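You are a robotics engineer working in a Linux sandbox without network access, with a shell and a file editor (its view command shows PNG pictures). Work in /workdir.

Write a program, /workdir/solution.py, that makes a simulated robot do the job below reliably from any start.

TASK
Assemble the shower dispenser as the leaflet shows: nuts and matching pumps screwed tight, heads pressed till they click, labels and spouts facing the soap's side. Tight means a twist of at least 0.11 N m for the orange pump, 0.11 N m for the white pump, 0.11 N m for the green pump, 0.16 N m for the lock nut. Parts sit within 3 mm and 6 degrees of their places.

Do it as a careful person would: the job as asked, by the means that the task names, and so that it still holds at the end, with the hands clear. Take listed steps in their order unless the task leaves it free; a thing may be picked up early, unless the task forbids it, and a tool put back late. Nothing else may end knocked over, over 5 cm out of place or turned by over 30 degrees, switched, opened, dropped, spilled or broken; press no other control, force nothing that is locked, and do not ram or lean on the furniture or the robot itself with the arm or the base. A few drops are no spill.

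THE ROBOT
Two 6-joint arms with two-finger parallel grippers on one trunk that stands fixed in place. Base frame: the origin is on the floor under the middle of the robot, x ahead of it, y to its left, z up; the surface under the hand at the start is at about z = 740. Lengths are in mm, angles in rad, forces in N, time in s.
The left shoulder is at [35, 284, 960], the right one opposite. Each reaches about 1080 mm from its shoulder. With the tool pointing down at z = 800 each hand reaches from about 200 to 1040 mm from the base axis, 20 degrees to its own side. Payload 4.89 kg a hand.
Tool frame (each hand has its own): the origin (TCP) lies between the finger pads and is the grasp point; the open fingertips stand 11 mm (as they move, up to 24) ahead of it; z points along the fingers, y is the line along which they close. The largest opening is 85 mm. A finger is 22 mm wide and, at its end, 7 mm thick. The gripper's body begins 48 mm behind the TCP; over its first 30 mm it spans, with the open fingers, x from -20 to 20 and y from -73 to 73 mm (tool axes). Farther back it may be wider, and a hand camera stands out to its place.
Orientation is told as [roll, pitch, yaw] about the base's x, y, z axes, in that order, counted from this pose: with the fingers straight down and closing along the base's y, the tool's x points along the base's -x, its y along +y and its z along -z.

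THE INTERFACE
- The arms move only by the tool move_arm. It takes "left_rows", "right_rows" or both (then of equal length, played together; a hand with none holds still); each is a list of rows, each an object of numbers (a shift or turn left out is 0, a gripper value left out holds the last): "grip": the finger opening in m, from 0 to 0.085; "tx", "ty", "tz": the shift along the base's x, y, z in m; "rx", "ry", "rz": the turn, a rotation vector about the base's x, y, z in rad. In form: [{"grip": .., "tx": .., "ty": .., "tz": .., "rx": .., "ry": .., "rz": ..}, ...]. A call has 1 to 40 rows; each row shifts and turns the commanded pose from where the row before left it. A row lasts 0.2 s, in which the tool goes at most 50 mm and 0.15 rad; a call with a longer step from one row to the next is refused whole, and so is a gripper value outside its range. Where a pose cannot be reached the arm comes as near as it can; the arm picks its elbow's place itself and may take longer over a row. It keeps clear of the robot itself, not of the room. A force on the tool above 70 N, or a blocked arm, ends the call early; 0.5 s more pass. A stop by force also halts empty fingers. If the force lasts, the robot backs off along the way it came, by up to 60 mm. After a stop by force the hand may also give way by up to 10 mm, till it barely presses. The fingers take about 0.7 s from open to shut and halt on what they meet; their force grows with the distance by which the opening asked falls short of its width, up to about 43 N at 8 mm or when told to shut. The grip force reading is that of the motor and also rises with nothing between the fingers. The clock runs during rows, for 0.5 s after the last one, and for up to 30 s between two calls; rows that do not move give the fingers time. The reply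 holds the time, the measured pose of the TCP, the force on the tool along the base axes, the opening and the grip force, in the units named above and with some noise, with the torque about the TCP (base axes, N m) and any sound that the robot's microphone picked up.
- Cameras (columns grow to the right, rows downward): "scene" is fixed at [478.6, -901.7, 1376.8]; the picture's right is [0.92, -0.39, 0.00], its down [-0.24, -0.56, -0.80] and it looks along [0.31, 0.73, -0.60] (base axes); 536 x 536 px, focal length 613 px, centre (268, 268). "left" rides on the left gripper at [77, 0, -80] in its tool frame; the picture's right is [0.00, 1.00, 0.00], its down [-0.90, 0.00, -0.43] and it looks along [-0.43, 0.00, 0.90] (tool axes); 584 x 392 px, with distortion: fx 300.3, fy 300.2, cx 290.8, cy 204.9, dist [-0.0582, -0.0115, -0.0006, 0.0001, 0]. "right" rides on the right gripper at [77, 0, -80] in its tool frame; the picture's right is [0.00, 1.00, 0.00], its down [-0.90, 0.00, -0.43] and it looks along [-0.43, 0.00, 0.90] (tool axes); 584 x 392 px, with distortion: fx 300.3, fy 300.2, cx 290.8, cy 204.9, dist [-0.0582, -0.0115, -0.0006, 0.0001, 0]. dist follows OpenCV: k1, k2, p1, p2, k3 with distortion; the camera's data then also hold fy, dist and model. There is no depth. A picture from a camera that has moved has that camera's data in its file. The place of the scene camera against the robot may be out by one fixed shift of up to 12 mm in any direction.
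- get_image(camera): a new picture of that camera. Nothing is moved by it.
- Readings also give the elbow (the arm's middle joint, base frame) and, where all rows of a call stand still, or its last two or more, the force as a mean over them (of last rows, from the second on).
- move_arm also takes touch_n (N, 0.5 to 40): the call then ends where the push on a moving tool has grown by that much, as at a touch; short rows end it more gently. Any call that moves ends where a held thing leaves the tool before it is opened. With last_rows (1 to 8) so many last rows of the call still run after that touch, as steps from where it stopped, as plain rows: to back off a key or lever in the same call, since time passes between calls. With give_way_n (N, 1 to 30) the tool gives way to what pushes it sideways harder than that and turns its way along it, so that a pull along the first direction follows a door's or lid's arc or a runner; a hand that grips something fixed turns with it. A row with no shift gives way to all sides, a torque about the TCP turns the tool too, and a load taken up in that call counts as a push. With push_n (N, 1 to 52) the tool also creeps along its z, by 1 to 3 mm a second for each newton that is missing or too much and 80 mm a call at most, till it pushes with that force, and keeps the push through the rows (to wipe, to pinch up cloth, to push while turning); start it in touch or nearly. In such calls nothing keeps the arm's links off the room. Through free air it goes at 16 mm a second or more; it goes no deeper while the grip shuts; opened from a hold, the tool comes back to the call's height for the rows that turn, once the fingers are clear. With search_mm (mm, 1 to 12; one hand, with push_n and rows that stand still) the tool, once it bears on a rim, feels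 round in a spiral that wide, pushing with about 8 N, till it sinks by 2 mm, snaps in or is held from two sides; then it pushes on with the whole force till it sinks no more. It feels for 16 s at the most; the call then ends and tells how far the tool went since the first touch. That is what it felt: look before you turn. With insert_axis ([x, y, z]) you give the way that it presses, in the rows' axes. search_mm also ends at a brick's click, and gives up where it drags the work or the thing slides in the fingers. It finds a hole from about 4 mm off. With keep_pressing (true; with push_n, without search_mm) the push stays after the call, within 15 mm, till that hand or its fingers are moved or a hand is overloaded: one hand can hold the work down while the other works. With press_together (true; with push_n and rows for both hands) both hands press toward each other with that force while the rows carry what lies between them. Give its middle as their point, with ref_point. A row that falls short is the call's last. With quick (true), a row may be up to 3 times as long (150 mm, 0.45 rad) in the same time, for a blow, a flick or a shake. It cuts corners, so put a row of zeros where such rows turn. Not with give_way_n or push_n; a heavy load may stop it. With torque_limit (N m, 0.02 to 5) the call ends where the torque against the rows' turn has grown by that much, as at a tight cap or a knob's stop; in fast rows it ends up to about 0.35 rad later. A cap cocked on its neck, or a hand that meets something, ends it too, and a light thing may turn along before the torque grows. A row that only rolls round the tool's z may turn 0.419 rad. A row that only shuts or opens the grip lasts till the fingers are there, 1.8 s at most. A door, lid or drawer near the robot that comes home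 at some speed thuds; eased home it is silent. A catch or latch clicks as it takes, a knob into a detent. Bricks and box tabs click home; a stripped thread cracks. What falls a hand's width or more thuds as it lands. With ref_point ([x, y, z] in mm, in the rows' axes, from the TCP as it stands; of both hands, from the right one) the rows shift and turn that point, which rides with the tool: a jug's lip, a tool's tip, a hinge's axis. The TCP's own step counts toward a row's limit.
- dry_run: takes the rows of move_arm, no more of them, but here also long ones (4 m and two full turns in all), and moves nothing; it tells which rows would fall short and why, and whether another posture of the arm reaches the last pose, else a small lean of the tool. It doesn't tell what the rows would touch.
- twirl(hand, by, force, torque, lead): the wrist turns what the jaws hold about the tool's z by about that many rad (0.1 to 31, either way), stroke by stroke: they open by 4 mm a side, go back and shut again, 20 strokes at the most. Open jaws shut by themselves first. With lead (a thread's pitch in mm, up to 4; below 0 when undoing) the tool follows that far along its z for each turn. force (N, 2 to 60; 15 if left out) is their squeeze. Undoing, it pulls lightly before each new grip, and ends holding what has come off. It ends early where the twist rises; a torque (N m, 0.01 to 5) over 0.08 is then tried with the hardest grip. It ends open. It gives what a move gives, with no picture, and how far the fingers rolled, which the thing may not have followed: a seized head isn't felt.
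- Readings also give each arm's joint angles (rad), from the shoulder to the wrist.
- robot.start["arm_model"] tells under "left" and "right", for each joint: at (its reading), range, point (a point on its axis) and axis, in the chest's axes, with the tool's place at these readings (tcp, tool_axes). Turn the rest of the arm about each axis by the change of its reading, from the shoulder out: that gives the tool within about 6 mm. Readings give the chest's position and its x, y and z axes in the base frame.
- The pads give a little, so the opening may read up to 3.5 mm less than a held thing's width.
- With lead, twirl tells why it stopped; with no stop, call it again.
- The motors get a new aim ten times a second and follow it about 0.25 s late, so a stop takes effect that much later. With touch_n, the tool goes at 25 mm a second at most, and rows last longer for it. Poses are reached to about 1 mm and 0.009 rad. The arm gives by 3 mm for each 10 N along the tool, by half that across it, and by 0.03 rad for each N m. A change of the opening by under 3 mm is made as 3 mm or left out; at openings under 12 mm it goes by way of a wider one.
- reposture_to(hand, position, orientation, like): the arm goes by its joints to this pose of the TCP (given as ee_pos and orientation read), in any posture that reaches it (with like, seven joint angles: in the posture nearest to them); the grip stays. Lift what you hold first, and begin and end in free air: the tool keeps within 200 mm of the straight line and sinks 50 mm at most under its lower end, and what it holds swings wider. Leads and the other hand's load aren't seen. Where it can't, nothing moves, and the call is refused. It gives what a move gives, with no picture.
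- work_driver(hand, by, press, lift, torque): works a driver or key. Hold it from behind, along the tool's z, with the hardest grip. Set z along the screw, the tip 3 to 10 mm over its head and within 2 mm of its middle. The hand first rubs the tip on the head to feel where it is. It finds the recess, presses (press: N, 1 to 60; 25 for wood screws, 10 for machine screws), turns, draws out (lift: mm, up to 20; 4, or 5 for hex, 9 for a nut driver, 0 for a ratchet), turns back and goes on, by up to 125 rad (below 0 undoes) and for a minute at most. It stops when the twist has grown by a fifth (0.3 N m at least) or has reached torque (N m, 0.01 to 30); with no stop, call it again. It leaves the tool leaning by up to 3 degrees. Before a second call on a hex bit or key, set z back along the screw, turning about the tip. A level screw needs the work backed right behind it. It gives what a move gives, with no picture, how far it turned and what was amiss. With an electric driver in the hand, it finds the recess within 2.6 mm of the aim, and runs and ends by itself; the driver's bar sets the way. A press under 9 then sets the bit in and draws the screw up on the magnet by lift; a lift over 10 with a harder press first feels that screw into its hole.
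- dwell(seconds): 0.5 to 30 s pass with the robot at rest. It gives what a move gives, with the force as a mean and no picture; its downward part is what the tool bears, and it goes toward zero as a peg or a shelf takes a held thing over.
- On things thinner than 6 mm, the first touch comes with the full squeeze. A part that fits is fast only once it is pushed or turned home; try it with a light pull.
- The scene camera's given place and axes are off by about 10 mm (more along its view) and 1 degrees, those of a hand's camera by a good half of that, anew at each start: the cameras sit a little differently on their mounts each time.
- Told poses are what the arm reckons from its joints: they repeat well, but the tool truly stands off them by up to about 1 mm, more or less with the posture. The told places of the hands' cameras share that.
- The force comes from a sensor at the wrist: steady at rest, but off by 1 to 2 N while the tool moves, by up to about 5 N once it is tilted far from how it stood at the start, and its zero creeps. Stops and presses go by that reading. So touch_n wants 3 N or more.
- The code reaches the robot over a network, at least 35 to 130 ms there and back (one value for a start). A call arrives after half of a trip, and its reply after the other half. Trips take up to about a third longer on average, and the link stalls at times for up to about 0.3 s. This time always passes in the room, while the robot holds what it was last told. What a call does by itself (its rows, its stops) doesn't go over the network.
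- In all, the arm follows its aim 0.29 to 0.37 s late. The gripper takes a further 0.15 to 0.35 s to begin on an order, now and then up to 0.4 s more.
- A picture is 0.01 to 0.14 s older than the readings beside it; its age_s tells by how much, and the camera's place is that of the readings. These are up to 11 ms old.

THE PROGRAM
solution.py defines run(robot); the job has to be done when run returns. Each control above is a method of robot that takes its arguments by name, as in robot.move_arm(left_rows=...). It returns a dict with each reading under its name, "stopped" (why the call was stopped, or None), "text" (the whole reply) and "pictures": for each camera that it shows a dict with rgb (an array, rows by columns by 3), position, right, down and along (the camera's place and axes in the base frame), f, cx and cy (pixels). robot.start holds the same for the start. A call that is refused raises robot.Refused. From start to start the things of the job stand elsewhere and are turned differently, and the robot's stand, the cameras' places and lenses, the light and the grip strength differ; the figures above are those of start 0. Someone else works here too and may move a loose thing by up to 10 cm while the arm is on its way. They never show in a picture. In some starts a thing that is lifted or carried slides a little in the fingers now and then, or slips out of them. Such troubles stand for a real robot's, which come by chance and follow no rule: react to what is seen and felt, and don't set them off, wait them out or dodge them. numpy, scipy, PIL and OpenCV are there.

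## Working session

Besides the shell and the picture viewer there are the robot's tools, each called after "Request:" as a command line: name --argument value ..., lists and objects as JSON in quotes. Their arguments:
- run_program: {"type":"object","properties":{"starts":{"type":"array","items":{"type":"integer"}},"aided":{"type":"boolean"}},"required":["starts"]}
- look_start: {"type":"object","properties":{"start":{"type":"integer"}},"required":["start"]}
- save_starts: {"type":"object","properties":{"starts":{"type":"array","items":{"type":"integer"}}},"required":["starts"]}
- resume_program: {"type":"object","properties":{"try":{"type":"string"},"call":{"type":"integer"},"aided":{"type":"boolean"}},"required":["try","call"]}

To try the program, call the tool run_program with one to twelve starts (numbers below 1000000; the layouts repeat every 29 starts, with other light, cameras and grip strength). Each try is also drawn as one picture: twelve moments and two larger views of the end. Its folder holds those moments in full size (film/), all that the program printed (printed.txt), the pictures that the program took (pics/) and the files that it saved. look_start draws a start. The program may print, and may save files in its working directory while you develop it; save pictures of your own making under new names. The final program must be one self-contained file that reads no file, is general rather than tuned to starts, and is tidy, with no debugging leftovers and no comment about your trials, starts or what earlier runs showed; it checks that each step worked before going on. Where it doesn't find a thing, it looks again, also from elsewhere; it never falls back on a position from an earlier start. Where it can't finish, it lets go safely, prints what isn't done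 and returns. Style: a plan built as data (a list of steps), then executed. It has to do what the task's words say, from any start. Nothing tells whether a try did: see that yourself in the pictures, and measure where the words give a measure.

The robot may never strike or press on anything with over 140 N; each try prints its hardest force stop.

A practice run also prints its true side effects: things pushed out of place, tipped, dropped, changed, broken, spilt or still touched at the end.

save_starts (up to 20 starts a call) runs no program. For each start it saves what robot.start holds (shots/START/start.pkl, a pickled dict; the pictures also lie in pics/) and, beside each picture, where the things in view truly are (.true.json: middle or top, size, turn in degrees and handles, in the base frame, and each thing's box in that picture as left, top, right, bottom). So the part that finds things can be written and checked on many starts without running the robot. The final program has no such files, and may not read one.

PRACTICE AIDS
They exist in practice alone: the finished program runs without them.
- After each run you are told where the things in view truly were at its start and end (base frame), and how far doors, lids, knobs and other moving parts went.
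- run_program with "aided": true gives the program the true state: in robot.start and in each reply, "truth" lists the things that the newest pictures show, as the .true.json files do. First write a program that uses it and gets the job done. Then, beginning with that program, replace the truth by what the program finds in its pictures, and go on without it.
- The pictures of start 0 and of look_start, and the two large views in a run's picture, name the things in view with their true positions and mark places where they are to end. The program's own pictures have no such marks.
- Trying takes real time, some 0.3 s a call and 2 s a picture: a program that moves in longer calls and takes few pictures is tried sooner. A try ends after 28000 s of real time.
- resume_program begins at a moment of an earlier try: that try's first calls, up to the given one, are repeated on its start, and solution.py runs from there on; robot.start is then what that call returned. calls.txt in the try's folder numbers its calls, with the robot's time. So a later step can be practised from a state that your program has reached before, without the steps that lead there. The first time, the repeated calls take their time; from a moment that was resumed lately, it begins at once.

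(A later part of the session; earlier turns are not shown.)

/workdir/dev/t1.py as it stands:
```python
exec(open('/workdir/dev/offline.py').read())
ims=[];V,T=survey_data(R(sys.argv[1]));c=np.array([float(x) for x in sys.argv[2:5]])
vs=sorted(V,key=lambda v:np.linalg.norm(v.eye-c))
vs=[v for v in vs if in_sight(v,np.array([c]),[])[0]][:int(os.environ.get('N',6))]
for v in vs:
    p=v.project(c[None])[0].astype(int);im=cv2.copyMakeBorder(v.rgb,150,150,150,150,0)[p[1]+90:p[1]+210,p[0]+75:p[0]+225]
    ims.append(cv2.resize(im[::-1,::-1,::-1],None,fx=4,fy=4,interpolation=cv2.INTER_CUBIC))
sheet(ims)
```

Request:
run_program --starts '[99,100,101,102,103,104,105,106,107]' --aided true

```text
start 99: the program ran to its end; ended at 70 s after 50 calls; force stops 0; side effects: none; picture: runs/020_start99/film.png
truly, at the start (base frame, mm): shower rack middle [770.0, -102.0, 803.0], turned -92.0 degrees; shampoo bottle middle [794.0, -335.0, 803.0], turned -49.0 degrees; conditioner bottle middle [690.0, -548.0, 803.0], turned 36.0 degrees; body wash bottle middle [826.0, -423.0, 803.0], turned 68.0 degrees; lock bar middle [652.0, 120.0, 754.0], turned -92.0 degrees; teal soap dish middle [884.0, 233.0, 748.0], turned -3.0 degrees; pink soap middle [785.0, 134.0, 751.0], turned -123.0 degrees; orange pump middle [874.0, -150.0, 754.0], turned 52.0 degrees; pump head middle [901.0, 141.0, 750.0], turned 91.0 degrees; white pump middle [889.0, -505.0, 754.0], turned -7.0 degrees; pump head middle [850.0, 155.0, 750.0], turned 174.0 degrees; green pump middle [659.0, -95.0, 754.0], turned -53.0 degrees; pump head middle [898.0, 54.0, 750.0], turned 29.0 degrees; lock nut middle [880.0, -274.0, 747.0], turned -156.0 degrees; lock nut middle [918.0, -456.0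, 747.0], turned 123.0 degrees; bar rest middle [652.0, 120.0, 746.0], turned -92.0 degrees
truly, at the end (base frame, mm): shower rack middle [770.0, -102.0, 803.0], turned -92.0 degrees; shampoo bottle middle [794.0, -335.0, 803.0], turned -49.0 degrees; conditioner bottle middle [690.0, -548.0, 803.0], turned 36.0 degrees; body wash bottle middle [826.0, -423.0, 803.0], turned 68.0 degrees; lock bar middle [652.0, 120.0, 754.0], turned -92.0 degrees; teal soap dish middle [884.0, 233.0, 748.0], turned -3.0 degrees; pink soap middle [785.0, 134.0, 751.0], turned -123.0 degrees; orange pump middle [874.0, -150.0, 754.0], turned 52.0 degrees; pump head middle [901.0, 141.0, 750.0], turned 91.0 degrees; white pump middle [889.0, -505.0, 754.0], turned -7.0 degrees; pump head middle [850.0, 155.0, 750.0], turned 174.0 degrees; green pump middle [659.0, -95.0, 754.0], turned -53.0 degrees; pump head middle [898.0, 54.0, 750.0], turned 29.0 degrees; lock nut middle [880.0, -274.0, 747.0], turned -156.0 degrees; lock nut middle [918.0, -456.0, 747.0], turned 123.0 degrees; leaflet middle [1052.0, 50.0, 873.0], turned -91.0 degrees

start 100: the program ran to its end; ended at 69 s after 50 calls; force stops 0; side effects: none; picture: runs/020_start100/film.png
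truly, at the start (base frame, mm): shower rack middle [764.0, -69.0, 803.0], turned -90.0 degrees; shampoo bottle middle [785.0, -294.0, 803.0], turned -97.0 degrees; conditioner bottle middle [839.0, -523.0, 803.0], turned -74.0 degrees; body wash bottle middle [629.0, -169.0, 803.0], turned -20.0 degrees; lock bar middle [670.0, 157.0, 754.0], turned -90.0 degrees; teal soap dish middle [928.0, -29.0, 748.0], turned -48.0 degrees; pink soap middle [835.0, 248.0, 751.0], turned 50.0 degrees; orange pump middle [617.0, -336.0, 754.0], turned -129.0 degrees; pump head middle [897.0, 89.0, 750.0], turned -9.0 degrees; white pump middle [857.0, -327.0, 754.0], turned -175.0 degrees; pump head middle [852.0, 111.0, 750.0], turned -174.0 degrees; green pump middle [768.0, -426.0, 754.0], turned -69.0 degrees; pump head middle [740.0, 129.0, 750.0], turned -157.0 degrees; lock nut middle [920.0, -235.0, 747.0], turned 65.0 degrees; lock nut middle [627.0, -31.0, 747.0], turned 161.0 degrees; bar rest middle [670.0, 157.0, 746.0], turned -90.0 degrees
truly, at the end (base frame, mm): shower rack middle [764.0, -69.0, 803.0], turned -90.0 degrees; shampoo bottle middle [785.0, -294.0, 803.0], turned -97.0 degrees; conditioner bottle middle [839.0, -523.0, 803.0], turned -74.0 degrees; body wash bottle middle [629.0, -169.0, 803.0], turned -20.0 degrees; lock bar middle [670.0, 157.0, 754.0], turned -90.0 degrees; teal soap dish middle [928.0, -29.0, 748.0], turned -48.0 degrees; pink soap middle [835.0, 248.0, 751.0], turned 50.0 degrees; orange pump middle [617.0, -336.0, 754.0], turned -129.0 degrees; pump head middle [897.0, 89.0, 750.0], turned -9.0 degrees; white pump middle [857.0, -327.0, 754.0], turned -175.0 degrees; pump head middle [852.0, 111.0, 750.0], turned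 -174.0 degrees; green pump middle [768.0, -426.0, 754.0], turned -69.0 degrees; pump head middle [740.0, 129.0, 750.0], turned -157.0 degrees; lock nut middle [920.0, -235.0, 747.0], turned 65.0 degrees; lock nut middle [627.0, -31.0, 747.0], turned 161.0 degrees; leaflet middle [1125.0, 110.0, 873.0], turned -90.0 degrees

start 101: the program ran to its end; ended at 65 s after 50 calls; force stops 0; side effects: none; picture: runs/020_start101/film.png
truly, at the start (base frame, mm): shower rack middle [763.0, -165.0, 803.0], turned -90.0 degrees; shampoo bottle middle [896.0, -481.0, 803.0], turned -151.0 degrees; conditioner bottle middle [731.0, -634.0, 803.0], turned 74.0 degrees; body wash bottle middle [857.0, -390.0, 803.0], turned 79.0 degrees; lock bar middle [654.0, 74.0, 754.0], turned -90.0 degrees; teal soap dish middle [914.0, 86.0, 748.0], turned 15.0 degrees; pink soap middle [804.0, 66.0, 751.0], turned -105.0 degrees; orange pump middle [776.0, -454.0, 754.0], turned -115.0 degrees; pump head middle [927.0, -20.0, 750.0], turned 34.0 degrees; white pump middle [628.0, -567.0, 762.0], turned -68.0 degrees; pump head middle [904.0, -84.0, 750.0], turned 105.0 degrees; green pump middle [622.0, -197.0, 754.0], turned 112.0 degrees; pump head middle [751.0, 180.0, 750.0], turned 50.0 degrees; lock nut middle [779.0, -361.0, 747.0], turned -53.0 degrees; lock nut middle [848.0, -566.0, 747.0], turned -121.0 degrees; bar rest middle [654.0, 74.0, 746.0], turned -90.0 degrees
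truly, at the end (base frame, mm): shower rack middle [763.0, -165.0, 803.0], turned -90.0 degrees; shampoo bottle middle [896.0, -481.0, 803.0], turned -151.0 degrees; conditioner bottle middle [731.0, -634.0, 803.0], turned 74.0 degrees; body wash bottle middle [857.0, -390.0, 803.0], turned 79.0 degrees; lock bar middle [654.0, 74.0, 754.0], turned -90.0 degrees; teal soap dish middle [914.0, 86.0, 748.0], turned 15.0 degrees; pink soap middle [804.0, 66.0, 751.0], turned -105.0 degrees; orange pump middle [776.0, -454.0, 754.0], turned -115.0 degrees; pump head middle [927.0, -20.0, 750.0], turned 34.0 degrees; white pump middle [628.0, -567.0, 762.0], turned -68.0 degrees; pump head middle [904.0, -84.0, 750.0], turned 105.0 degrees; green pump middle [622.0, -197.0, 754.0], turned 112.0 degrees; pump head middle [751.0, 180.0, 750.0], turned 50.0 degrees; lock nut middle [779.0, -361.0, 747.0], turned -53.0 degrees; lock nut middle [848.0, -566.0, 747.0], turned -121.0 degrees; leaflet middle [1097.0, 1.0, 873.0], turned -92.0 degrees

start 102: the program ran to its end; ended at 67 s after 50 calls; force stops 0; side effects: none; picture: runs/020_start102/film.png
truly, at the start (base frame, mm): shower rack middle [763.0, -165.0, 803.0], turned -90.0 degrees; shampoo bottle middle [641.0, -232.0, 803.0], turned 15.0 degrees; conditioner bottle middle [930.0, -524.0, 803.0], turned 26.0 degrees; body wash bottle middle [829.0, -387.0, 803.0], turned 89.0 degrees; lock bar middle [664.0, 57.0, 754.0], turned -89.0 degrees; teal soap dish middle [791.0, 49.0, 748.0], turned -80.0 degrees; pink soap middle [919.0, -210.0, 751.0], turned -10.0 degrees; orange pump middle [890.0, -294.0, 754.0], turned 0.0 degrees; pump head middle [913.0, 9.0, 750.0], turned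 142.0 degrees; white pump middle [889.0, -398.0, 754.0], turned 108.0 degrees; pump head middle [905.0, -100.0, 750.0], turned 104.0 degrees; green pump middle [721.0, -419.0, 754.0], turned -99.0 degrees; pump head middle [827.0, 174.0, 750.0], turned 75.0 degrees; lock nut middle [650.0, -160.0, 747.0], turned 53.0 degrees; lock nut middle [624.0, -114.0, 747.0], turned 95.0 degrees; bar rest middle [664.0, 57.0, 746.0], turned -89.0 degrees
truly, at the end (base frame, mm): shower rack middle [763.0, -165.0, 803.0], turned -90.0 degrees; shampoo bottle middle [641.0, -232.0, 803.0], turned 15.0 degrees; conditioner bottle middle [930.0, -524.0, 803.0], turned 26.0 degrees; body wash bottle middle [829.0, -387.0, 803.0], turned 89.0 degrees; lock bar middle [664.0, 57.0, 754.0], turned -89.0 degrees; teal soap dish middle [791.0, 49.0, 748.0], turned -80.0 degrees; pink soap middle [919.0, -210.0, 751.0], turned -10.0 degrees; orange pump middle [890.0, -294.0, 754.0], turned 0.0 degrees; pump head middle [913.0, 9.0, 750.0], turned 142.0 degrees; white pump middle [889.0, -398.0, 754.0], turned 108.0 degrees; pump head middle [905.0, -100.0, 750.0], turned 104.0 degrees; green pump middle [721.0, -419.0, 754.0], turned -99.0 degrees; pump head middle [827.0, 174.0, 750.0], turned 75.0 degrees; lock nut middle [650.0, -160.0, 747.0], turned 53.0 degrees; lock nut middle [624.0, -114.0, 747.0], turned 95.0 degrees; leaflet middle [1094.0, -5.0, 873.0], turned -86.0 degrees

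start 103: the program ran to its end; ended at 70 s after 50 calls; force stops 0; side effects: none; picture: runs/020_start103/film.png
truly, at the start (base frame, mm): shower rack middle [777.0, -68.0, 803.0], turned -87.0 degrees; shampoo bottle middle [930.0, 7.0, 803.0], turned -37.0 degrees; conditioner bottle middle [836.0, -498.0, 803.0], turned 172.0 degrees; body wash bottle middle [889.0, -336.0, 803.0], turned -148.0 degrees; lock bar middle [659.0, 173.0, 754.0], turned -93.0 degrees; teal soap dish middle [798.0, 202.0, 748.0], turned 88.0 degrees; pink soap middle [938.0, 118.0, 751.0], turned -95.0 degrees; orange pump middle [669.0, -465.0, 754.0], turned 32.0 degrees; pump head middle [949.0, 254.0, 750.0], turned 150.0 degrees; white pump middle [796.0, -430.0, 754.0], turned 147.0 degrees; pump head middle [887.0, 291.0, 750.0], turned -177.0 degrees; green pump middle [625.0, -278.0, 754.0], turned -23.0 degrees; pump head middle [766.0, 290.0, 750.0], turned -40.0 degrees; lock nut middle [676.0, -499.0, 747.0], turned 153.0 degrees; lock nut middle [948.0, -206.0, 747.0], turned 74.0 degrees; bar rest middle [659.0, 173.0, 746.0], turned -93.0 degrees
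truly, at the end (base frame, mm): shower rack middle [777.0, -68.0, 803.0], turned -87.0 degrees; shampoo bottle middle [930.0, 7.0, 803.0], turned -37.0 degrees; conditioner bottle middle [836.0, -498.0, 803.0], turned 172.0 degrees; body wash bottle middle [889.0, -336.0, 803.0], turned -148.0 degrees; lock bar middle [659.0, 173.0, 754.0], turned -93.0 degrees; teal soap dish middle [798.0, 202.0, 748.0], turned 88.0 degrees; pink soap middle [938.0, 118.0, 751.0], turned -95.0 degrees; orange pump middle [669.0, -465.0, 754.0], turned 32.0 degrees; pump head middle [949.0, 254.0, 750.0], turned 150.0 degrees; white pump middle [796.0, -430.0, 754.0], turned 147.0 degrees; pump head middle [887.0, 291.0, 750.0], turned -177.0 degrees; green pump middle [625.0, -278.0, 754.0], turned -23.0 degrees; pump head middle [766.0, 290.0, 750.0], turned -40.0 degrees; lock nut middle [676.0, -499.0, 747.0], turned 153.0 degrees; lock nut middle [948.0, -206.0, 747.0], turned 74.0 degrees; leaflet middle [1095.0, 89.0, 873.0], turned -93.0 degrees

start 104: the program ran to its end; ended at 68 s after 50 calls; force stops 0; side effects: none; picture: runs/020_start104/film.png
truly, at the start (base frame, mm): shower rack middle [785.0, 49.0, 803.0], turned 91.0 degrees; shampoo bottle middle [908.0, -94.0, 803.0], turned -163.0 degrees; conditioner bottle middle [790.0, -178.0, 803.0], turned -39.0 degrees; body wash bottle middle [909.0, -180.0, 803.0], turned -109.0 degrees; lock bar middle [660.0, 282.0, 754.0], turned -89.0 degrees; teal soap dish middle [825.0, 335.0, 748.0], turned 27.0 degrees; pink soap middle [920.0, 80.0, 751.0], turned 89.0 degrees; orange pump middle [630.0, -55.0, 754.0], turned 32.0 degrees; pump head middle [926.0, 198.0, 750.0], turned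 -170.0 degrees; white pump middle [819.0, -367.0, 754.0], turned 100.0 degrees; pump head middle [787.0, 240.0, 750.0], turned 56.0 degrees; green pump middle [883.0, -303.0, 754.0], turned 133.0 degrees; pump head middle [649.0, 79.0, 750.0], turned 70.0 degrees; lock nut middle [642.0, 2.0, 747.0], turned 16.0 degrees; lock nut middle [610.0, -173.0, 747.0], turned -139.0 degrees; bar rest middle [660.0, 282.0, 746.0], turned -89.0 degrees
truly, at the end (base frame, mm): shower rack middle [785.0, 49.0, 803.0], turned 91.0 degrees; shampoo bottle middle [908.0, -94.0, 803.0], turned -163.0 degrees; conditioner bottle middle [790.0, -178.0, 803.0], turned -39.0 degrees; body wash bottle middle [909.0, -180.0, 803.0], turned -109.0 degrees; lock bar middle [660.0, 282.0, 754.0], turned -89.0 degrees; teal soap dish middle [825.0, 335.0, 748.0], turned 27.0 degrees; pink soap middle [920.0, 80.0, 751.0], turned 89.0 degrees; orange pump middle [630.0, -55.0, 754.0], turned 32.0 degrees; pump head middle [926.0, 198.0, 750.0], turned -170.0 degrees; white pump middle [819.0, -367.0, 754.0], turned 100.0 degrees; pump head middle [787.0, 240.0, 750.0], turned 56.0 degrees; green pump middle [883.0, -303.0, 754.0], turned 133.0 degrees; pump head middle [649.0, 79.0, 750.0], turned 70.0 degrees; lock nut middle [642.0, 2.0, 747.0], turned 16.0 degrees; lock nut middle [610.0, -173.0, 747.0], turned -139.0 degrees; leaflet middle [1079.0, 199.0, 873.0], turned -86.0 degrees

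start 105: the program ran to its end; ended at 69 s after 50 calls; force stops 0; side effects: none; picture: runs/020_start105/film.png
truly, at the start (base frame, mm): shower rack middle [763.0, -65.0, 803.0], turned -90.0 degrees; shampoo bottle middle [783.0, -499.0, 803.0], turned -93.0 degrees; conditioner bottle middle [678.0, -526.0, 803.0], turned -13.0 degrees; body wash bottle middle [902.0, -410.0, 803.0], turned 112.0 degrees; lock bar middle [649.0, 163.0, 754.0], turned -92.0 degrees; teal soap dish middle [910.0, 195.0, 748.0], turned 169.0 degrees; pink soap middle [782.0, 221.0, 751.0], turned 127.0 degrees; orange pump middle [803.0, -327.0, 754.0], turned -114.0 degrees; pump head middle [899.0, -108.0, 750.0], turned -156.0 degrees; white pump middle [819.0, -279.0, 752.0], turned 27.0 degrees; pump head middle [732.0, 128.0, 750.0], turned -84.0 degrees; green pump middle [643.0, -118.0, 754.0], turned -5.0 degrees; pump head middle [637.0, -40.0, 750.0], turned 80.0 degrees; lock nut middle [630.0, -336.0, 747.0], turned 82.0 degrees; lock nut middle [789.0, -386.0, 747.0], turned 58.0 degrees; pump holder middle [722.0, -350.0, 777.0], turned -100.0 degrees
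truly, at the end (base frame, mm): shower rack middle [763.0, -65.0, 803.0], turned -90.0 degrees; shampoo bottle middle [783.0, -499.0, 803.0], turned -93.0 degrees; conditioner bottle middle [678.0, -526.0, 803.0], turned -13.0 degrees; body wash bottle middle [902.0, -410.0, 803.0], turned 112.0 degrees; lock bar middle [649.0, 163.0, 754.0], turned -92.0 degrees; teal soap dish middle [910.0, 195.0, 748.0], turned 169.0 degrees; pink soap middle [782.0, 221.0, 751.0], turned 127.0 degrees; orange pump middle [803.0, -327.0, 754.0], turned -114.0 degrees; pump head middle [899.0, -108.0, 750.0], turned -156.0 degrees; pump head middle [732.0, 128.0, 750.0], turned -84.0 degrees; green pump middle [643.0, -118.0, 754.0], turned -5.0 degrees; pump head middle [637.0, -40.0, 750.0], turned 80.0 degrees; lock nut middle [630.0, -336.0, 747.0], turned 82.0 degrees; leaflet middle [1099.0, 104.0, 873.0], turned -92.0 degrees; bar rest middle [649.0, 163.0, 746.0], turned -92.0 degrees

start 106: the program ran to its end; ended at 71 s after 50 calls; force stops 0; side effects: none; picture: runs/020_start106/film.png
truly, at the start (base frame, mm): shower rack middle [769.0, -145.0, 803.0], turned -90.0 degrees; shampoo bottle middle [913.0, -165.0, 803.0], turned 10.0 degrees; conditioner bottle middle [746.0, -638.0, 803.0], turned 85.0 degrees; body wash bottle middle [928.0, -275.0, 803.0], turned -61.0 degrees; lock bar middle [670.0, 57.0, 754.0], turned -90.0 degrees; teal soap dish middle [796.0, 146.0, 748.0], turned 1.0 degrees; pink soap middle [748.0, 59.0, 751.0], turned 82.0 degrees; orange pump middle [617.0, -522.0, 754.0], turned 72.0 degrees; pump head middle [632.0, -222.0, 750.0], turned 68.0 degrees; white pump middle [661.0, -279.0, 754.0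], turned 51.0 degrees; pump head middle [615.0, -47.0, 750.0], turned -10.0 degrees; green pump middle [857.0, -411.0, 754.0], turned -64.0 degrees; pump head middle [877.0, 37.0, 750.0], turned 50.0 degrees; lock nut middle [842.0, -518.0, 747.0], turned -165.0 degrees; lock nut middle [779.0, -500.0, 747.0], turned 0.0 degrees; pump holder middle [699.0, -424.0, 777.0], turned -90.0 degrees
truly, at the end (base frame, mm): shower rack middle [769.0, -145.0, 803.0], turned -90.0 degrees; shampoo bottle middle [913.0, -165.0, 803.0], turned 10.0 degrees; conditioner bottle middle [746.0, -638.0, 803.0], turned 85.0 degrees; body wash bottle middle [928.0, -275.0, 803.0], turned -61.0 degrees; lock bar middle [670.0, 57.0, 754.0], turned -90.0 degrees; teal soap dish middle [796.0, 146.0, 748.0], turned 1.0 degrees; pink soap middle [748.0, 59.0, 751.0], turned 82.0 degrees; orange pump middle [617.0, -522.0, 754.0], turned 72.0 degrees; pump head middle [632.0, -222.0, 750.0], turned 68.0 degrees; white pump middle [661.0, -279.0, 754.0], turned 51.0 degrees; pump head middle [615.0, -47.0, 750.0], turned -10.0 degrees; green pump middle [857.0, -411.0, 754.0], turned -64.0 degrees; pump head middle [877.0, 37.0, 750.0], turned 50.0 degrees; lock nut middle [842.0, -518.0, 747.0], turned -165.0 degrees; lock nut middle [779.0, -500.0, 747.0], turned 0.0 degrees; leaflet middle [1094.0, -13.0, 873.0], turned -94.0 degrees

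start 107: the program ran to its end; ended at 67 s after 50 calls; force stops 0; side effects: none; picture: runs/020_start107/film.png
truly, at the start (base frame, mm): shower rack middle [773.0, -94.0, 803.0], turned -88.0 degrees; shampoo bottle middle [747.0, -545.0, 803.0], turned 95.0 degrees; conditioner bottle middle [929.0, -177.0, 803.0], turned -137.0 degrees; body wash bottle middle [913.0, -304.0, 803.0], turned -104.0 degrees; lock bar middle [647.0, 123.0, 754.0], turned -88.0 degrees; teal soap dish middle [913.0, 67.0, 748.0], turned -14.0 degrees; pink soap middle [900.0, 212.0, 751.0], turned 13.0 degrees; orange pump middle [629.0, -410.0, 754.0], turned 72.0 degrees; pump head middle [732.0, 148.0, 750.0], turned 175.0 degrees; white pump middle [734.0, -329.0, 754.0], turned 178.0 degrees; pump head middle [925.0, 144.0, 750.0], turned 139.0 degrees; green pump middle [642.0, -178.0, 754.0], turned -55.0 degrees; pump head middle [931.0, -53.0, 750.0], turned -145.0 degrees; lock nut middle [839.0, -389.0, 747.0], turned 164.0 degrees; lock nut middle [778.0, -388.0, 747.0], turned -148.0 degrees; pump holder middle [686.0, -386.0, 777.0], turned -93.0 degrees
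truly, at the end (base frame, mm): shower rack middle [773.0, -94.0, 803.0], turned -88.0 degrees; shampoo bottle middle [747.0, -545.0, 803.0], turned 95.0 degrees; conditioner bottle middle [929.0, -177.0, 803.0], turned -137.0 degrees; body wash bottle middle [913.0, -304.0, 803.0], turned -104.0 degrees; lock bar middle [647.0, 123.0, 754.0], turned -88.0 degrees; teal soap dish middle [913.0, 67.0, 748.0], turned -14.0 degrees; pink soap middle [900.0, 212.0, 751.0], turned 13.0 degrees; orange pump middle [629.0, -410.0, 754.0], turned 72.0 degrees; pump head middle [732.0, 148.0, 750.0], turned 175.0 degrees; white pump middle [734.0, -329.0, 754.0], turned 178.0 degrees; pump head middle [925.0, 144.0, 750.0], turned 139.0 degrees; green pump middle [642.0, -178.0, 754.0], turned -55.0 degrees; pump head middle [931.0, -53.0, 750.0], turned -145.0 degrees; lock nut middle [839.0, -389.0, 747.0], turned 164.0 degrees; lock nut middle [778.0, -388.0, 747.0], turned -148.0 degrees; leaflet middle [1085.0, 61.0, 873.0], turned -92.0 degrees
```

```bash
cd /workdir; export OMP_NUM_THREADS=1 OPENBLAS_NUM_THREADS=1; (python dev/tfind.py 020_start{99,100,101,102,103} 019_start{87,90,92} > /tmp/a.txt 2>&1 &  python dev/tfind.py 020_start{104,105,106,107} 019_start{95,96,97} > /tmp/b.txt 2>&1; wait); cat /tmp/a.txt /tmp/b.txt
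```

```text
start99 33s ['w[ nan 0.1  0.12  nan]'] [] [985. 965. 958. 960.] -645.0
start100 34s [] ['dish 0.64'] [ 988.  988. 1032. 1032.] -600.0
start101 35s ['white pump MISSING'] ['white bottle 0.69', 'dish 0.69', 'holder 0.62'] [ 985. 1000. 1000. 1008.] -697.5
start102 36s ['w[ nan  nan 0.01 0.  ]'] ['white bottle 0.60', 'holder 0.63'] [ 985. 1010.  995.  995.] -692.5
start103 32s [] ['holder 0.68'] [ 988.  988. 1000. 1005.] -602.5
start87 25s [] ['dish 0.70', 'holder 0.66'] [ 985.  985. 1025. 1022.] -647.5
start90 24s [] [] [ 988.  988. 1015. 1015.] -500.0
start92 24s [] [] [ 985.  985. 1010. 1015.] -547.5
start104 34s [] ['dish 0.65', 'holder 0.62'] [988. 988. 998. 982.] -497.5
start105 33s ['w[0.06 0.07 0.04  nan]', 'g[0.07  nan 0.08 0.18]'] [] [ 985.  985. 1002. 1005.] -600.0
start106 34s [] ['dish 0.69'] [ 988.  998.  998. 1012.] -697.5
start107 35s [] ['holder 0.69'] [ 988. 1030.  990.  995.] -645.0
start95 27s [] [] [988. 988. 990. 995.] -647.5
start96 25s [] ['holder 0.68'] [ 988.  985. 1008. 1000.] -552.5
start97 26s ['o[0.14  nan 0.15 0.26]'] [] [988. 988. 990. 990.] -550.0
```

Request:
run_program --starts '[108,109,110,111,112,113,114,115]' --aided true

```text
start 108: the program ran to its end; ended at 66 s after 50 calls; force stops 0; side effects: none; picture: runs/021_start108/film.png
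truly, at the start (base frame, mm): shower rack middle [763.0, 35.0, 803.0], turned -90.0 degrees; shampoo bottle middle [641.0, -421.0, 803.0], turned -77.0 degrees; conditioner bottle middle [871.0, -374.0, 803.0], turned 80.0 degrees; body wash bottle middle [893.0, -243.0, 803.0], turned -99.0 degrees; lock bar middle [650.0, 270.0, 754.0], turned -86.0 degrees; teal soap dish middle [827.0, 358.0, 748.0], turned 26.0 degrees; pink soap middle [913.0, 72.0, 751.0], turned -155.0 degrees; orange pump middle [906.0, -89.0, 754.0], turned -135.0 degrees; pump head middle [948.0, -7.0, 750.0], turned 101.0 degrees; white pump middle [647.0, -290.0, 762.0], turned 120.0 degrees; pump head middle [879.0, 203.0, 750.0], turned 164.0 degrees; green pump middle [636.0, -172.0, 754.0], turned 53.0 degrees; pump head middle [802.0, 235.0, 750.0], turned 14.0 degrees; lock nut middle [618.0, -118.0, 747.0], turned 129.0 degrees; lock nut middle [778.0, -207.0, 747.0], turned -128.0 degrees; pump holder middle [695.0, -229.0, 777.0], turned -92.0 degrees
truly, at the end (base frame, mm): shower rack middle [763.0, 35.0, 803.0], turned -90.0 degrees; shampoo bottle middle [641.0, -421.0, 803.0], turned -77.0 degrees; conditioner bottle middle [871.0, -374.0, 803.0], turned 80.0 degrees; body wash bottle middle [893.0, -243.0, 803.0], turned -99.0 degrees; lock bar middle [650.0, 270.0, 754.0], turned -86.0 degrees; teal soap dish middle [827.0, 358.0, 748.0], turned 26.0 degrees; pink soap middle [913.0, 72.0, 751.0], turned -155.0 degrees; orange pump middle [906.0, -89.0, 754.0], turned -135.0 degrees; pump head middle [948.0, -7.0, 750.0], turned 101.0 degrees; white pump middle [647.0, -290.0, 762.0], turned 120.0 degrees; pump head middle [879.0, 203.0, 750.0], turned 164.0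 degrees; green pump middle [636.0, -172.0, 754.0], turned 53.0 degrees; pump head middle [802.0, 235.0, 750.0], turned 14.0 degrees; lock nut middle [618.0, -118.0, 747.0], turned 129.0 degrees; lock nut middle [778.0, -207.0, 747.0], turned -128.0 degrees; leaflet middle [1100.0, 206.0, 873.0], turned -94.0 degrees

start 109: the program ran to its end; ended at 68 s after 50 calls; force stops 0; side effects: none; picture: runs/021_start109/film.png
truly, at the start (base frame, mm): shower rack middle [763.0, 35.0, 803.0], turned -90.0 degrees; shampoo bottle middle [875.0, -165.0, 803.0], turned -41.0 degrees; conditioner bottle middle [815.0, -273.0, 803.0], turned 167.0 degrees; body wash bottle middle [912.0, 84.0, 803.0], turned 168.0 degrees; lock bar middle [646.0, 213.0, 754.0], turned -86.0 degrees; teal soap dish middle [833.0, 348.0, 748.0], turned -93.0 degrees; pink soap middle [829.0, 259.0, 751.0], turned -8.0 degrees; orange pump middle [615.0, -233.0, 754.0], turned 147.0 degrees; pump head middle [909.0, 345.0, 750.0], turned 175.0 degrees; white pump middle [703.0, -380.0, 754.0], turned -6.0 degrees; pump head middle [670.0, 388.0, 750.0], turned -109.0 degrees; green pump middle [771.0, -409.0, 754.0], turned -11.0 degrees; pump head middle [740.0, 245.0, 750.0], turned 116.0 degrees; lock nut middle [888.0, 170.0, 747.0], turned -139.0 degrees; lock nut middle [913.0, -29.0, 747.0], turned -177.0 degrees; bar rest middle [646.0, 213.0, 746.0], turned -86.0 degrees
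truly, at the end (base frame, mm): shower rack middle [763.0, 35.0, 803.0], turned -90.0 degrees; shampoo bottle middle [875.0, -165.0, 803.0], turned -41.0 degrees; conditioner bottle middle [815.0, -273.0, 803.0], turned 167.0 degrees; body wash bottle middle [912.0, 84.0, 803.0], turned 168.0 degrees; lock bar middle [646.0, 213.0, 754.0], turned -86.0 degrees; teal soap dish middle [833.0, 348.0, 748.0], turned -93.0 degrees; pink soap middle [829.0, 259.0, 751.0], turned -8.0 degrees; orange pump middle [615.0, -233.0, 754.0], turned 147.0 degrees; pump head middle [909.0, 345.0, 750.0], turned 175.0 degrees; white pump middle [703.0, -380.0, 754.0], turned -6.0 degrees; pump head middle [670.0, 388.0, 750.0], turned -109.0 degrees; green pump middle [771.0, -409.0, 754.0], turned -11.0 degrees; pump head middle [740.0, 245.0, 750.0], turned 116.0 degrees; lock nut middle [888.0, 170.0, 747.0], turned -139.0 degrees; lock nut middle [913.0, -29.0, 747.0], turned -177.0 degrees; leaflet middle [1101.0, 194.0, 873.0], turned -92.0 degrees

start 110: the program ran to its end; ended at 70 s after 50 calls; force stops 0; side effects: none; picture: runs/021_start110/film.png
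truly, at the start (base frame, mm): shower rack middle [763.0, -115.0, 803.0], turned -90.0 degrees; shampoo bottle middle [767.0, -596.0, 803.0], turned -102.0 degrees; conditioner bottle middle [793.0, -425.0, 803.0], turned -140.0 degrees; body wash bottle middle [938.0, -323.0, 803.0], turned 7.0 degrees; lock bar middle [665.0, 118.0, 754.0], turned -89.0 degrees; teal soap dish middle [895.0, 163.0, 748.0], turned 83.0 degrees; pink soap middle [747.0, 254.0, 751.0], turned -2.0 degrees; orange pump middle [882.0, -249.0, 754.0], turned -9.0 degrees; pump head middle [813.0, 166.0, 750.0], turned 96.0 degrees; white pump middle [821.0, -332.0, 755.0], turned -6.0 degrees; pump head middle [826.0, 111.0, 750.0], turned -89.0 degrees; green pump middle [912.0, -444.0, 754.0], turned -146.0 degrees; pump head middle [851.0, 255.0, 750.0], turned 116.0 degrees; lock nut middle [870.0, -71.0, 747.0], turned -24.0 degrees; lock nut middle [651.0, -179.0, 747.0], turned 28.0 degrees; pump holder middle [681.0, -405.0, 777.0], turned -77.0 degrees
truly, at the end (base frame, mm): shower rack middle [763.0, -115.0, 803.0], turned -90.0 degrees; shampoo bottle middle [767.0, -596.0, 803.0], turned -102.0 degrees; conditioner bottle middle [793.0, -425.0, 803.0], turned -140.0 degrees; body wash bottle middle [938.0, -323.0, 803.0], turned 7.0 degrees; lock bar middle [665.0, 118.0, 754.0], turned -89.0 degrees; teal soap dish middle [895.0, 163.0, 748.0], turned 83.0 degrees; pink soap middle [747.0, 254.0, 751.0], turned -2.0 degrees; orange pump middle [882.0, -249.0, 754.0], turned -9.0 degrees; pump head middle [813.0, 166.0, 750.0], turned 96.0 degrees; white pump middle [821.0, -332.0, 755.0], turned -6.0 degrees; pump head middle [826.0, 111.0, 750.0], turned -89.0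 degrees; green pump middle [912.0, -444.0, 754.0], turned -146.0 degrees; pump head middle [851.0, 255.0, 750.0], turned 116.0 degrees; lock nut middle [870.0, -71.0, 747.0], turned -24.0 degrees; lock nut middle [651.0, -179.0, 747.0], turned 28.0 degrees; leaflet middle [1107.0, 38.0, 873.0], turned -84.0 degrees

start 111: the program ran to its end; ended at 70 s after 50 calls; force stops 0; side effects: none; picture: runs/021_start111/film.png
truly, at the start (base frame, mm): shower rack middle [763.0, 35.0, 803.0], turned -90.0 degrees; shampoo bottle middle [803.0, -162.0, 803.0], turned 152.0 degrees; conditioner bottle middle [858.0, -343.0, 803.0], turned -160.0 degrees; body wash bottle middle [793.0, -423.0, 803.0], turned -156.0 degrees; lock bar middle [664.0, 257.0, 754.0], turned -90.0 degrees; teal soap dish middle [900.0, 368.0, 748.0], turned -179.0 degrees; pink soap middle [854.0, 273.0, 751.0], turned -156.0 degrees; orange pump middle [932.0, -153.0, 754.0], turned -66.0 degrees; pump head middle [774.0, 340.0, 750.0], turned 81.0 degrees; white pump middle [920.0, -225.0, 754.0], turned -17.0 degrees; pump head middle [657.0, -67.0, 750.0], turned 177.0 degrees; green pump middle [609.0, -230.0, 754.0], turned -98.0 degrees; pump head middle [936.0, 87.0, 750.0], turned 118.0 degrees; lock nut middle [735.0, -198.0, 747.0], turned -148.0 degrees; lock nut middle [897.0, -3.0, 747.0], turned 133.0 degrees; bar rest middle [664.0, 257.0, 746.0], turned -90.0 degrees
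truly, at the end (base frame, mm): shower rack middle [763.0, 35.0, 803.0], turned -90.0 degrees; shampoo bottle middle [803.0, -162.0, 803.0], turned 152.0 degrees; conditioner bottle middle [858.0, -343.0, 803.0], turned -160.0 degrees; body wash bottle middle [793.0, -423.0, 803.0], turned -156.0 degrees; lock bar middle [664.0, 257.0, 754.0], turned -90.0 degrees; teal soap dish middle [900.0, 368.0, 748.0], turned -179.0 degrees; pink soap middle [854.0, 273.0, 751.0], turned -156.0 degrees; orange pump middle [932.0, -153.0, 754.0], turned -66.0 degrees; pump head middle [774.0, 340.0, 750.0], turned 81.0 degrees; white pump middle [920.0, -225.0, 754.0], turned -17.0 degrees; pump head middle [657.0, -67.0, 750.0], turned 177.0 degrees; green pump middle [609.0, -230.0, 754.0], turned -98.0 degrees; pump head middle [936.0, 87.0, 750.0], turned 118.0 degrees; lock nut middle [735.0, -198.0, 747.0], turned -148.0 degrees; lock nut middle [897.0, -3.0, 747.0], turned 133.0 degrees; leaflet middle [1100.0, 186.0, 873.0], turned -92.0 degrees

start 112: the program ran to its end; ended at 66 s after 50 calls; force stops 0; side effects: none; picture: runs/021_start112/film.png
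truly, at the start (base frame, mm): shower rack middle [776.0, -96.0, 803.0], turned -86.0 degrees; shampoo bottle middle [697.0, -553.0, 803.0], turned 14.0 degrees; conditioner bottle middle [846.0, -304.0, 803.0], turned 25.0 degrees; body wash bottle middle [881.0, -426.0, 803.0], turned -93.0 degrees; lock bar middle [655.0, 132.0, 754.0], turned -89.0 degrees; teal soap dish middle [895.0, 225.0, 748.0], turned -62.0 degrees; pink soap middle [937.0, -156.0, 751.0], turned -95.0 degrees; orange pump middle [876.0, -516.0, 754.0], turned -47.0 degrees; pump head middle [811.0, 174.0, 750.0], turned -159.0 degrees; white pump middle [763.0, -380.0, 754.0], turned 166.0 degrees; pump head middle [797.0, 252.0, 750.0], turned -133.0 degrees; green pump middle [931.0, -356.0, 754.0], turned 109.0 degrees; pump head middle [934.0, 117.0, 750.0], turned -44.0 degrees; lock nut middle [952.0, 35.0, 747.0], turned 82.0 degrees; lock nut middle [653.0, -151.0, 747.0], turned -10.0 degrees; pump holder middle [684.0, -386.0, 777.0], turned -98.0 degrees
truly, at the end (base frame, mm): shower rack middle [776.0, -96.0, 803.0], turned -86.0 degrees; shampoo bottle middle [697.0, -553.0, 803.0], turned 14.0 degrees; conditioner bottle middle [846.0, -304.0, 803.0], turned 25.0 degrees; body wash bottle middle [881.0, -426.0, 803.0], turned -93.0 degrees; lock bar middle [655.0, 132.0, 754.0], turned -89.0 degrees; teal soap dish middle [895.0, 225.0, 748.0], turned -62.0 degrees; pink soap middle [937.0, -156.0, 751.0], turned -95.0 degrees; orange pump middle [876.0, -516.0, 754.0], turned -47.0 degrees; pump head middle [811.0, 174.0, 750.0], turned -159.0 degrees; white pump middle [763.0, -380.0, 754.0], turned 166.0 degrees; pump head middle [797.0, 252.0, 750.0], turned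 -133.0 degrees; green pump middle [931.0, -356.0, 754.0], turned 109.0 degrees; pump head middle [934.0, 117.0, 750.0], turned -44.0 degrees; lock nut middle [952.0, 35.0, 747.0], turned 82.0 degrees; lock nut middle [653.0, -151.0, 747.0], turned -10.0 degrees; leaflet middle [1095.0, 37.0, 873.0], turned -92.0 degrees

start 113: the program ran to its end; ended at 67 s after 50 calls; force stops 0; side effects: none; picture: runs/021_start113/film.png
truly, at the start (base frame, mm): shower rack middle [778.0, -6.0, 803.0], turned -95.0 degrees; shampoo bottle middle [913.0, -79.0, 803.0], turned -33.0 degrees; conditioner bottle middle [876.0, -397.0, 803.0], turned 31.0 degrees; body wash bottle middle [842.0, -222.0, 803.0], turned 64.0 degrees; lock bar middle [670.0, 207.0, 754.0], turned -90.0 degrees; teal soap dish middle [869.0, 324.0, 748.0], turned 65.0 degrees; pink soap middle [836.0, 190.0, 751.0], turned -84.0 degrees; orange pump middle [813.0, -374.0, 754.0], turned -173.0 degrees; pump head middle [742.0, 247.0, 750.0], turned -63.0 degrees; white pump middle [639.0, 13.0, 754.0], turned -95.0 degrees; pump head middle [934.0, 69.0, 750.0], turned -100.0 degrees; green pump middle [954.0, -278.0, 755.0], turned 128.0 degrees; pump head middle [906.0, 145.0, 750.0], turned -123.0 degrees; lock nut middle [658.0, -133.0, 747.0], turned -77.0 degrees; lock nut middle [907.0, -199.0, 747.0], turned -22.0 degrees; pump holder middle [695.0, -295.0, 777.0], turned -90.0 degrees
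truly, at the end (base frame, mm): shower rack middle [778.0, -6.0, 803.0], turned -95.0 degrees; shampoo bottle middle [913.0, -79.0, 803.0], turned -33.0 degrees; conditioner bottle middle [876.0, -397.0, 803.0], turned 31.0 degrees; body wash bottle middle [842.0, -222.0, 803.0], turned 64.0 degrees; lock bar middle [670.0, 207.0, 754.0], turned -90.0 degrees; teal soap dish middle [869.0, 324.0, 748.0], turned 65.0 degrees; pink soap middle [836.0, 190.0, 751.0], turned -84.0 degrees; orange pump middle [813.0, -374.0, 754.0], turned -173.0 degrees; pump head middle [742.0, 247.0, 750.0], turned -63.0 degrees; white pump middle [639.0, 13.0, 754.0], turned -95.0 degrees; pump head middle [934.0, 69.0, 750.0], turned -100.0 degrees; green pump middle [954.0, -278.0, 755.0], turned 128.0 degrees; pump head middle [906.0, 145.0, 750.0], turned -123.0 degrees; lock nut middle [658.0, -133.0, 747.0], turned -77.0 degrees; lock nut middle [907.0, -199.0, 747.0], turned -22.0 degrees; leaflet middle [1089.0, 140.0, 873.0], turned -87.0 degrees

start 114: the program ran to its end; ended at 67 s after 50 calls; force stops 0; side effects: none; picture: runs/021_start114/film.png
truly, at the start (base frame, mm): shower rack middle [763.0, -15.0, 803.0], turned -90.0 degrees; shampoo bottle middle [848.0, -382.0, 803.0], turned -22.0 degrees; conditioner bottle middle [736.0, -454.0, 803.0], turned 161.0 degrees; body wash bottle middle [905.0, 4.0, 803.0], turned -58.0 degrees; lock bar middle [650.0, 230.0, 754.0], turned -91.0 degrees; teal soap dish middle [810.0, 329.0, 748.0], turned 48.0 degrees; pink soap middle [911.0, 256.0, 751.0], turned -9.0 degrees; orange pump middle [892.0, -180.0, 754.0], turned 155.0 degrees; pump head middle [641.0, 18.0, 750.0], turned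 -38.0 degrees; white pump middle [774.0, -333.0, 754.0], turned -75.0 degrees; pump head middle [721.0, 296.0, 750.0], turned -35.0 degrees; green pump middle [651.0, -317.0, 754.0], turned 17.0 degrees; pump head middle [876.0, 164.0, 750.0], turned 113.0 degrees; lock nut middle [921.0, -107.0, 747.0], turned -62.0 degrees; lock nut middle [622.0, -114.0, 747.0], turned -101.0 degrees; bar rest middle [650.0, 230.0, 746.0], turned -91.0 degrees
truly, at the end (base frame, mm): shower rack middle [763.0, -15.0, 803.0], turned -90.0 degrees; shampoo bottle middle [848.0, -382.0, 803.0], turned -22.0 degrees; conditioner bottle middle [736.0, -454.0, 803.0], turned 161.0 degrees; body wash bottle middle [905.0, 4.0, 803.0], turned -58.0 degrees; lock bar middle [650.0, 230.0, 754.0], turned -91.0 degrees; teal soap dish middle [810.0, 329.0, 748.0], turned 48.0 degrees; pink soap middle [911.0, 256.0, 751.0], turned -9.0 degrees; orange pump middle [892.0, -180.0, 754.0], turned 155.0 degrees; pump head middle [641.0, 18.0, 750.0], turned -38.0 degrees; white pump middle [774.0, -333.0, 754.0], turned -75.0 degrees; pump head middle [721.0, 296.0, 750.0], turned -35.0 degrees; green pump middle [651.0, -317.0, 754.0], turned 17.0 degrees; pump head middle [876.0, 164.0, 750.0], turned 113.0 degrees; lock nut middle [921.0, -107.0, 747.0], turned -62.0 degrees; lock nut middle [622.0, -114.0, 747.0], turned -101.0 degrees; leaflet middle [1076.0, 149.0, 873.0], turned -89.0 degrees

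start 115: the program ran to its end; ended at 65 s after 50 calls; force stops 0; side effects: none; picture: runs/021_start115/film.png
truly, at the start (base frame, mm): shower rack middle [763.0, -65.0, 803.0], turned -90.0 degrees; shampoo bottle middle [792.0, -338.0, 803.0], turned -112.0 degrees; conditioner bottle middle [900.0, -105.0, 803.0], turned -170.0 degrees; body wash bottle middle [650.0, -116.0, 803.0], turned -176.0 degrees; lock bar middle [670.0, 157.0, 754.0], turned -90.0 degrees; teal soap dish middle [822.0, 183.0, 748.0], turned 119.0 degrees; pink soap middle [917.0, 10.0, 751.0], turned 143.0 degrees; orange pump middle [820.0, -472.0, 754.0], turned -116.0 degrees; pump head middle [927.0, 191.0, 750.0], turned -137.0 degrees; white pump middle [878.0, -393.0, 754.0], turned -29.0 degrees; pump head middle [611.0, 247.0, 750.0], turned 3.0 degrees; green pump middle [843.0, -535.0, 754.0], turned -142.0 degrees; pump head middle [847.0, 295.0, 750.0], turned -23.0 degrees; lock nut middle [647.0, -34.0, 747.0], turned -102.0 degrees; lock nut middle [901.0, -288.0, 747.0], turned 173.0 degrees; bar rest middle [670.0, 157.0, 746.0], turned -90.0 degrees
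truly, at the end (base frame, mm): shower rack middle [763.0, -65.0, 803.0], turned -90.0 degrees; shampoo bottle middle [792.0, -338.0, 803.0], turned -112.0 degrees; conditioner bottle middle [900.0, -105.0, 803.0], turned -170.0 degrees; body wash bottle middle [650.0, -116.0, 803.0], turned -176.0 degrees; lock bar middle [670.0, 157.0, 754.0], turned -90.0 degrees; teal soap dish middle [822.0, 183.0, 748.0], turned 119.0 degrees; pink soap middle [917.0, 10.0, 751.0], turned 143.0 degrees; orange pump middle [820.0, -472.0, 754.0], turned -116.0 degrees; pump head middle [927.0, 191.0, 750.0], turned -137.0 degrees; white pump middle [878.0, -393.0, 754.0], turned -29.0 degrees; pump head middle [611.0, 247.0, 750.0], turned 3.0 degrees; green pump middle [843.0, -535.0, 754.0], turned -142.0 degrees; pump head middle [847.0, 295.0, 750.0], turned -23.0 degrees; lock nut middle [647.0, -34.0, 747.0], turned -102.0 degrees; lock nut middle [901.0, -288.0, 747.0], turned 173.0 degrees; leaflet middle [1076.0, 105.0, 873.0], turned -90.0 degrees
```

```bash
cd /workdir; export OMP_NUM_THREADS=1 OPENBLAS_NUM_THREADS=1; (python dev/tfind.py 021_start{108,109,110,111} > /tmp/a.txt 2>&1 &  python dev/tfind.py 021_start{112,113,114,115} > /tmp/b.txt 2>&1; wait); cat /tmp/a.txt /tmp/b.txt; V=1 python dev/tfind.py 020_start101 | grep "white pump"; N=9 python dev/t1.py 020_start101 640 -560 762
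```

```text
start108 30s ['white pump MISSING'] ['dish 0.66', 'holder 0.67'] [ 988.  985. 1002. 1002.] -500.0
start109 30s [] ['dish 0.67', 'holder 0.61'] [ 985.  985. 1005. 1005.] -497.5
start110 32s [] ['holder 0.69'] [ 988.  990. 1012. 1008.] -647.5
start111 32s [] ['holder 0.66'] [ 988.  988. 1005. 1008.] -497.5
start112 30s ['o[ nan 0.06 0.12 0.51]', 'orange bottle off 1.1 1.58'] ['holder 0.68'] [ 985.  985. 1000. 1005.] -645.0
start113 30s ['o[0.38 0.29 0.93 1.62]'] ['dish 0.69'] [ 988.  992. 1000.  990.] -550.0
start114 29s [] [] [988. 988. 985. 982.] -550.0
start115 29s [] [] [985. 985. 982. 980.] -600.0
  guess white pump [ 779. -367.  754.] 0.33 0.37 4
  guess white pump [ 775. -360.  753.] 0.33 0.31 4
  guess white pump [ 773. -367.  755.] 0.33 0.27 4
  guess white pump [ 776. -365.  752.] 0.32 0.28 4
  guess white pump [ 781. -369.  753.] 0.32 0.33 4
  guess white pump [ 779. -354.  754.] 0.32 0.33 4
start101 28s ['white pump MISSING'] ['white bottle 0.69', 'dish 0.69', 'holder 0.62'] [ 985. 1000. 1000. 1008.] -697.5
```

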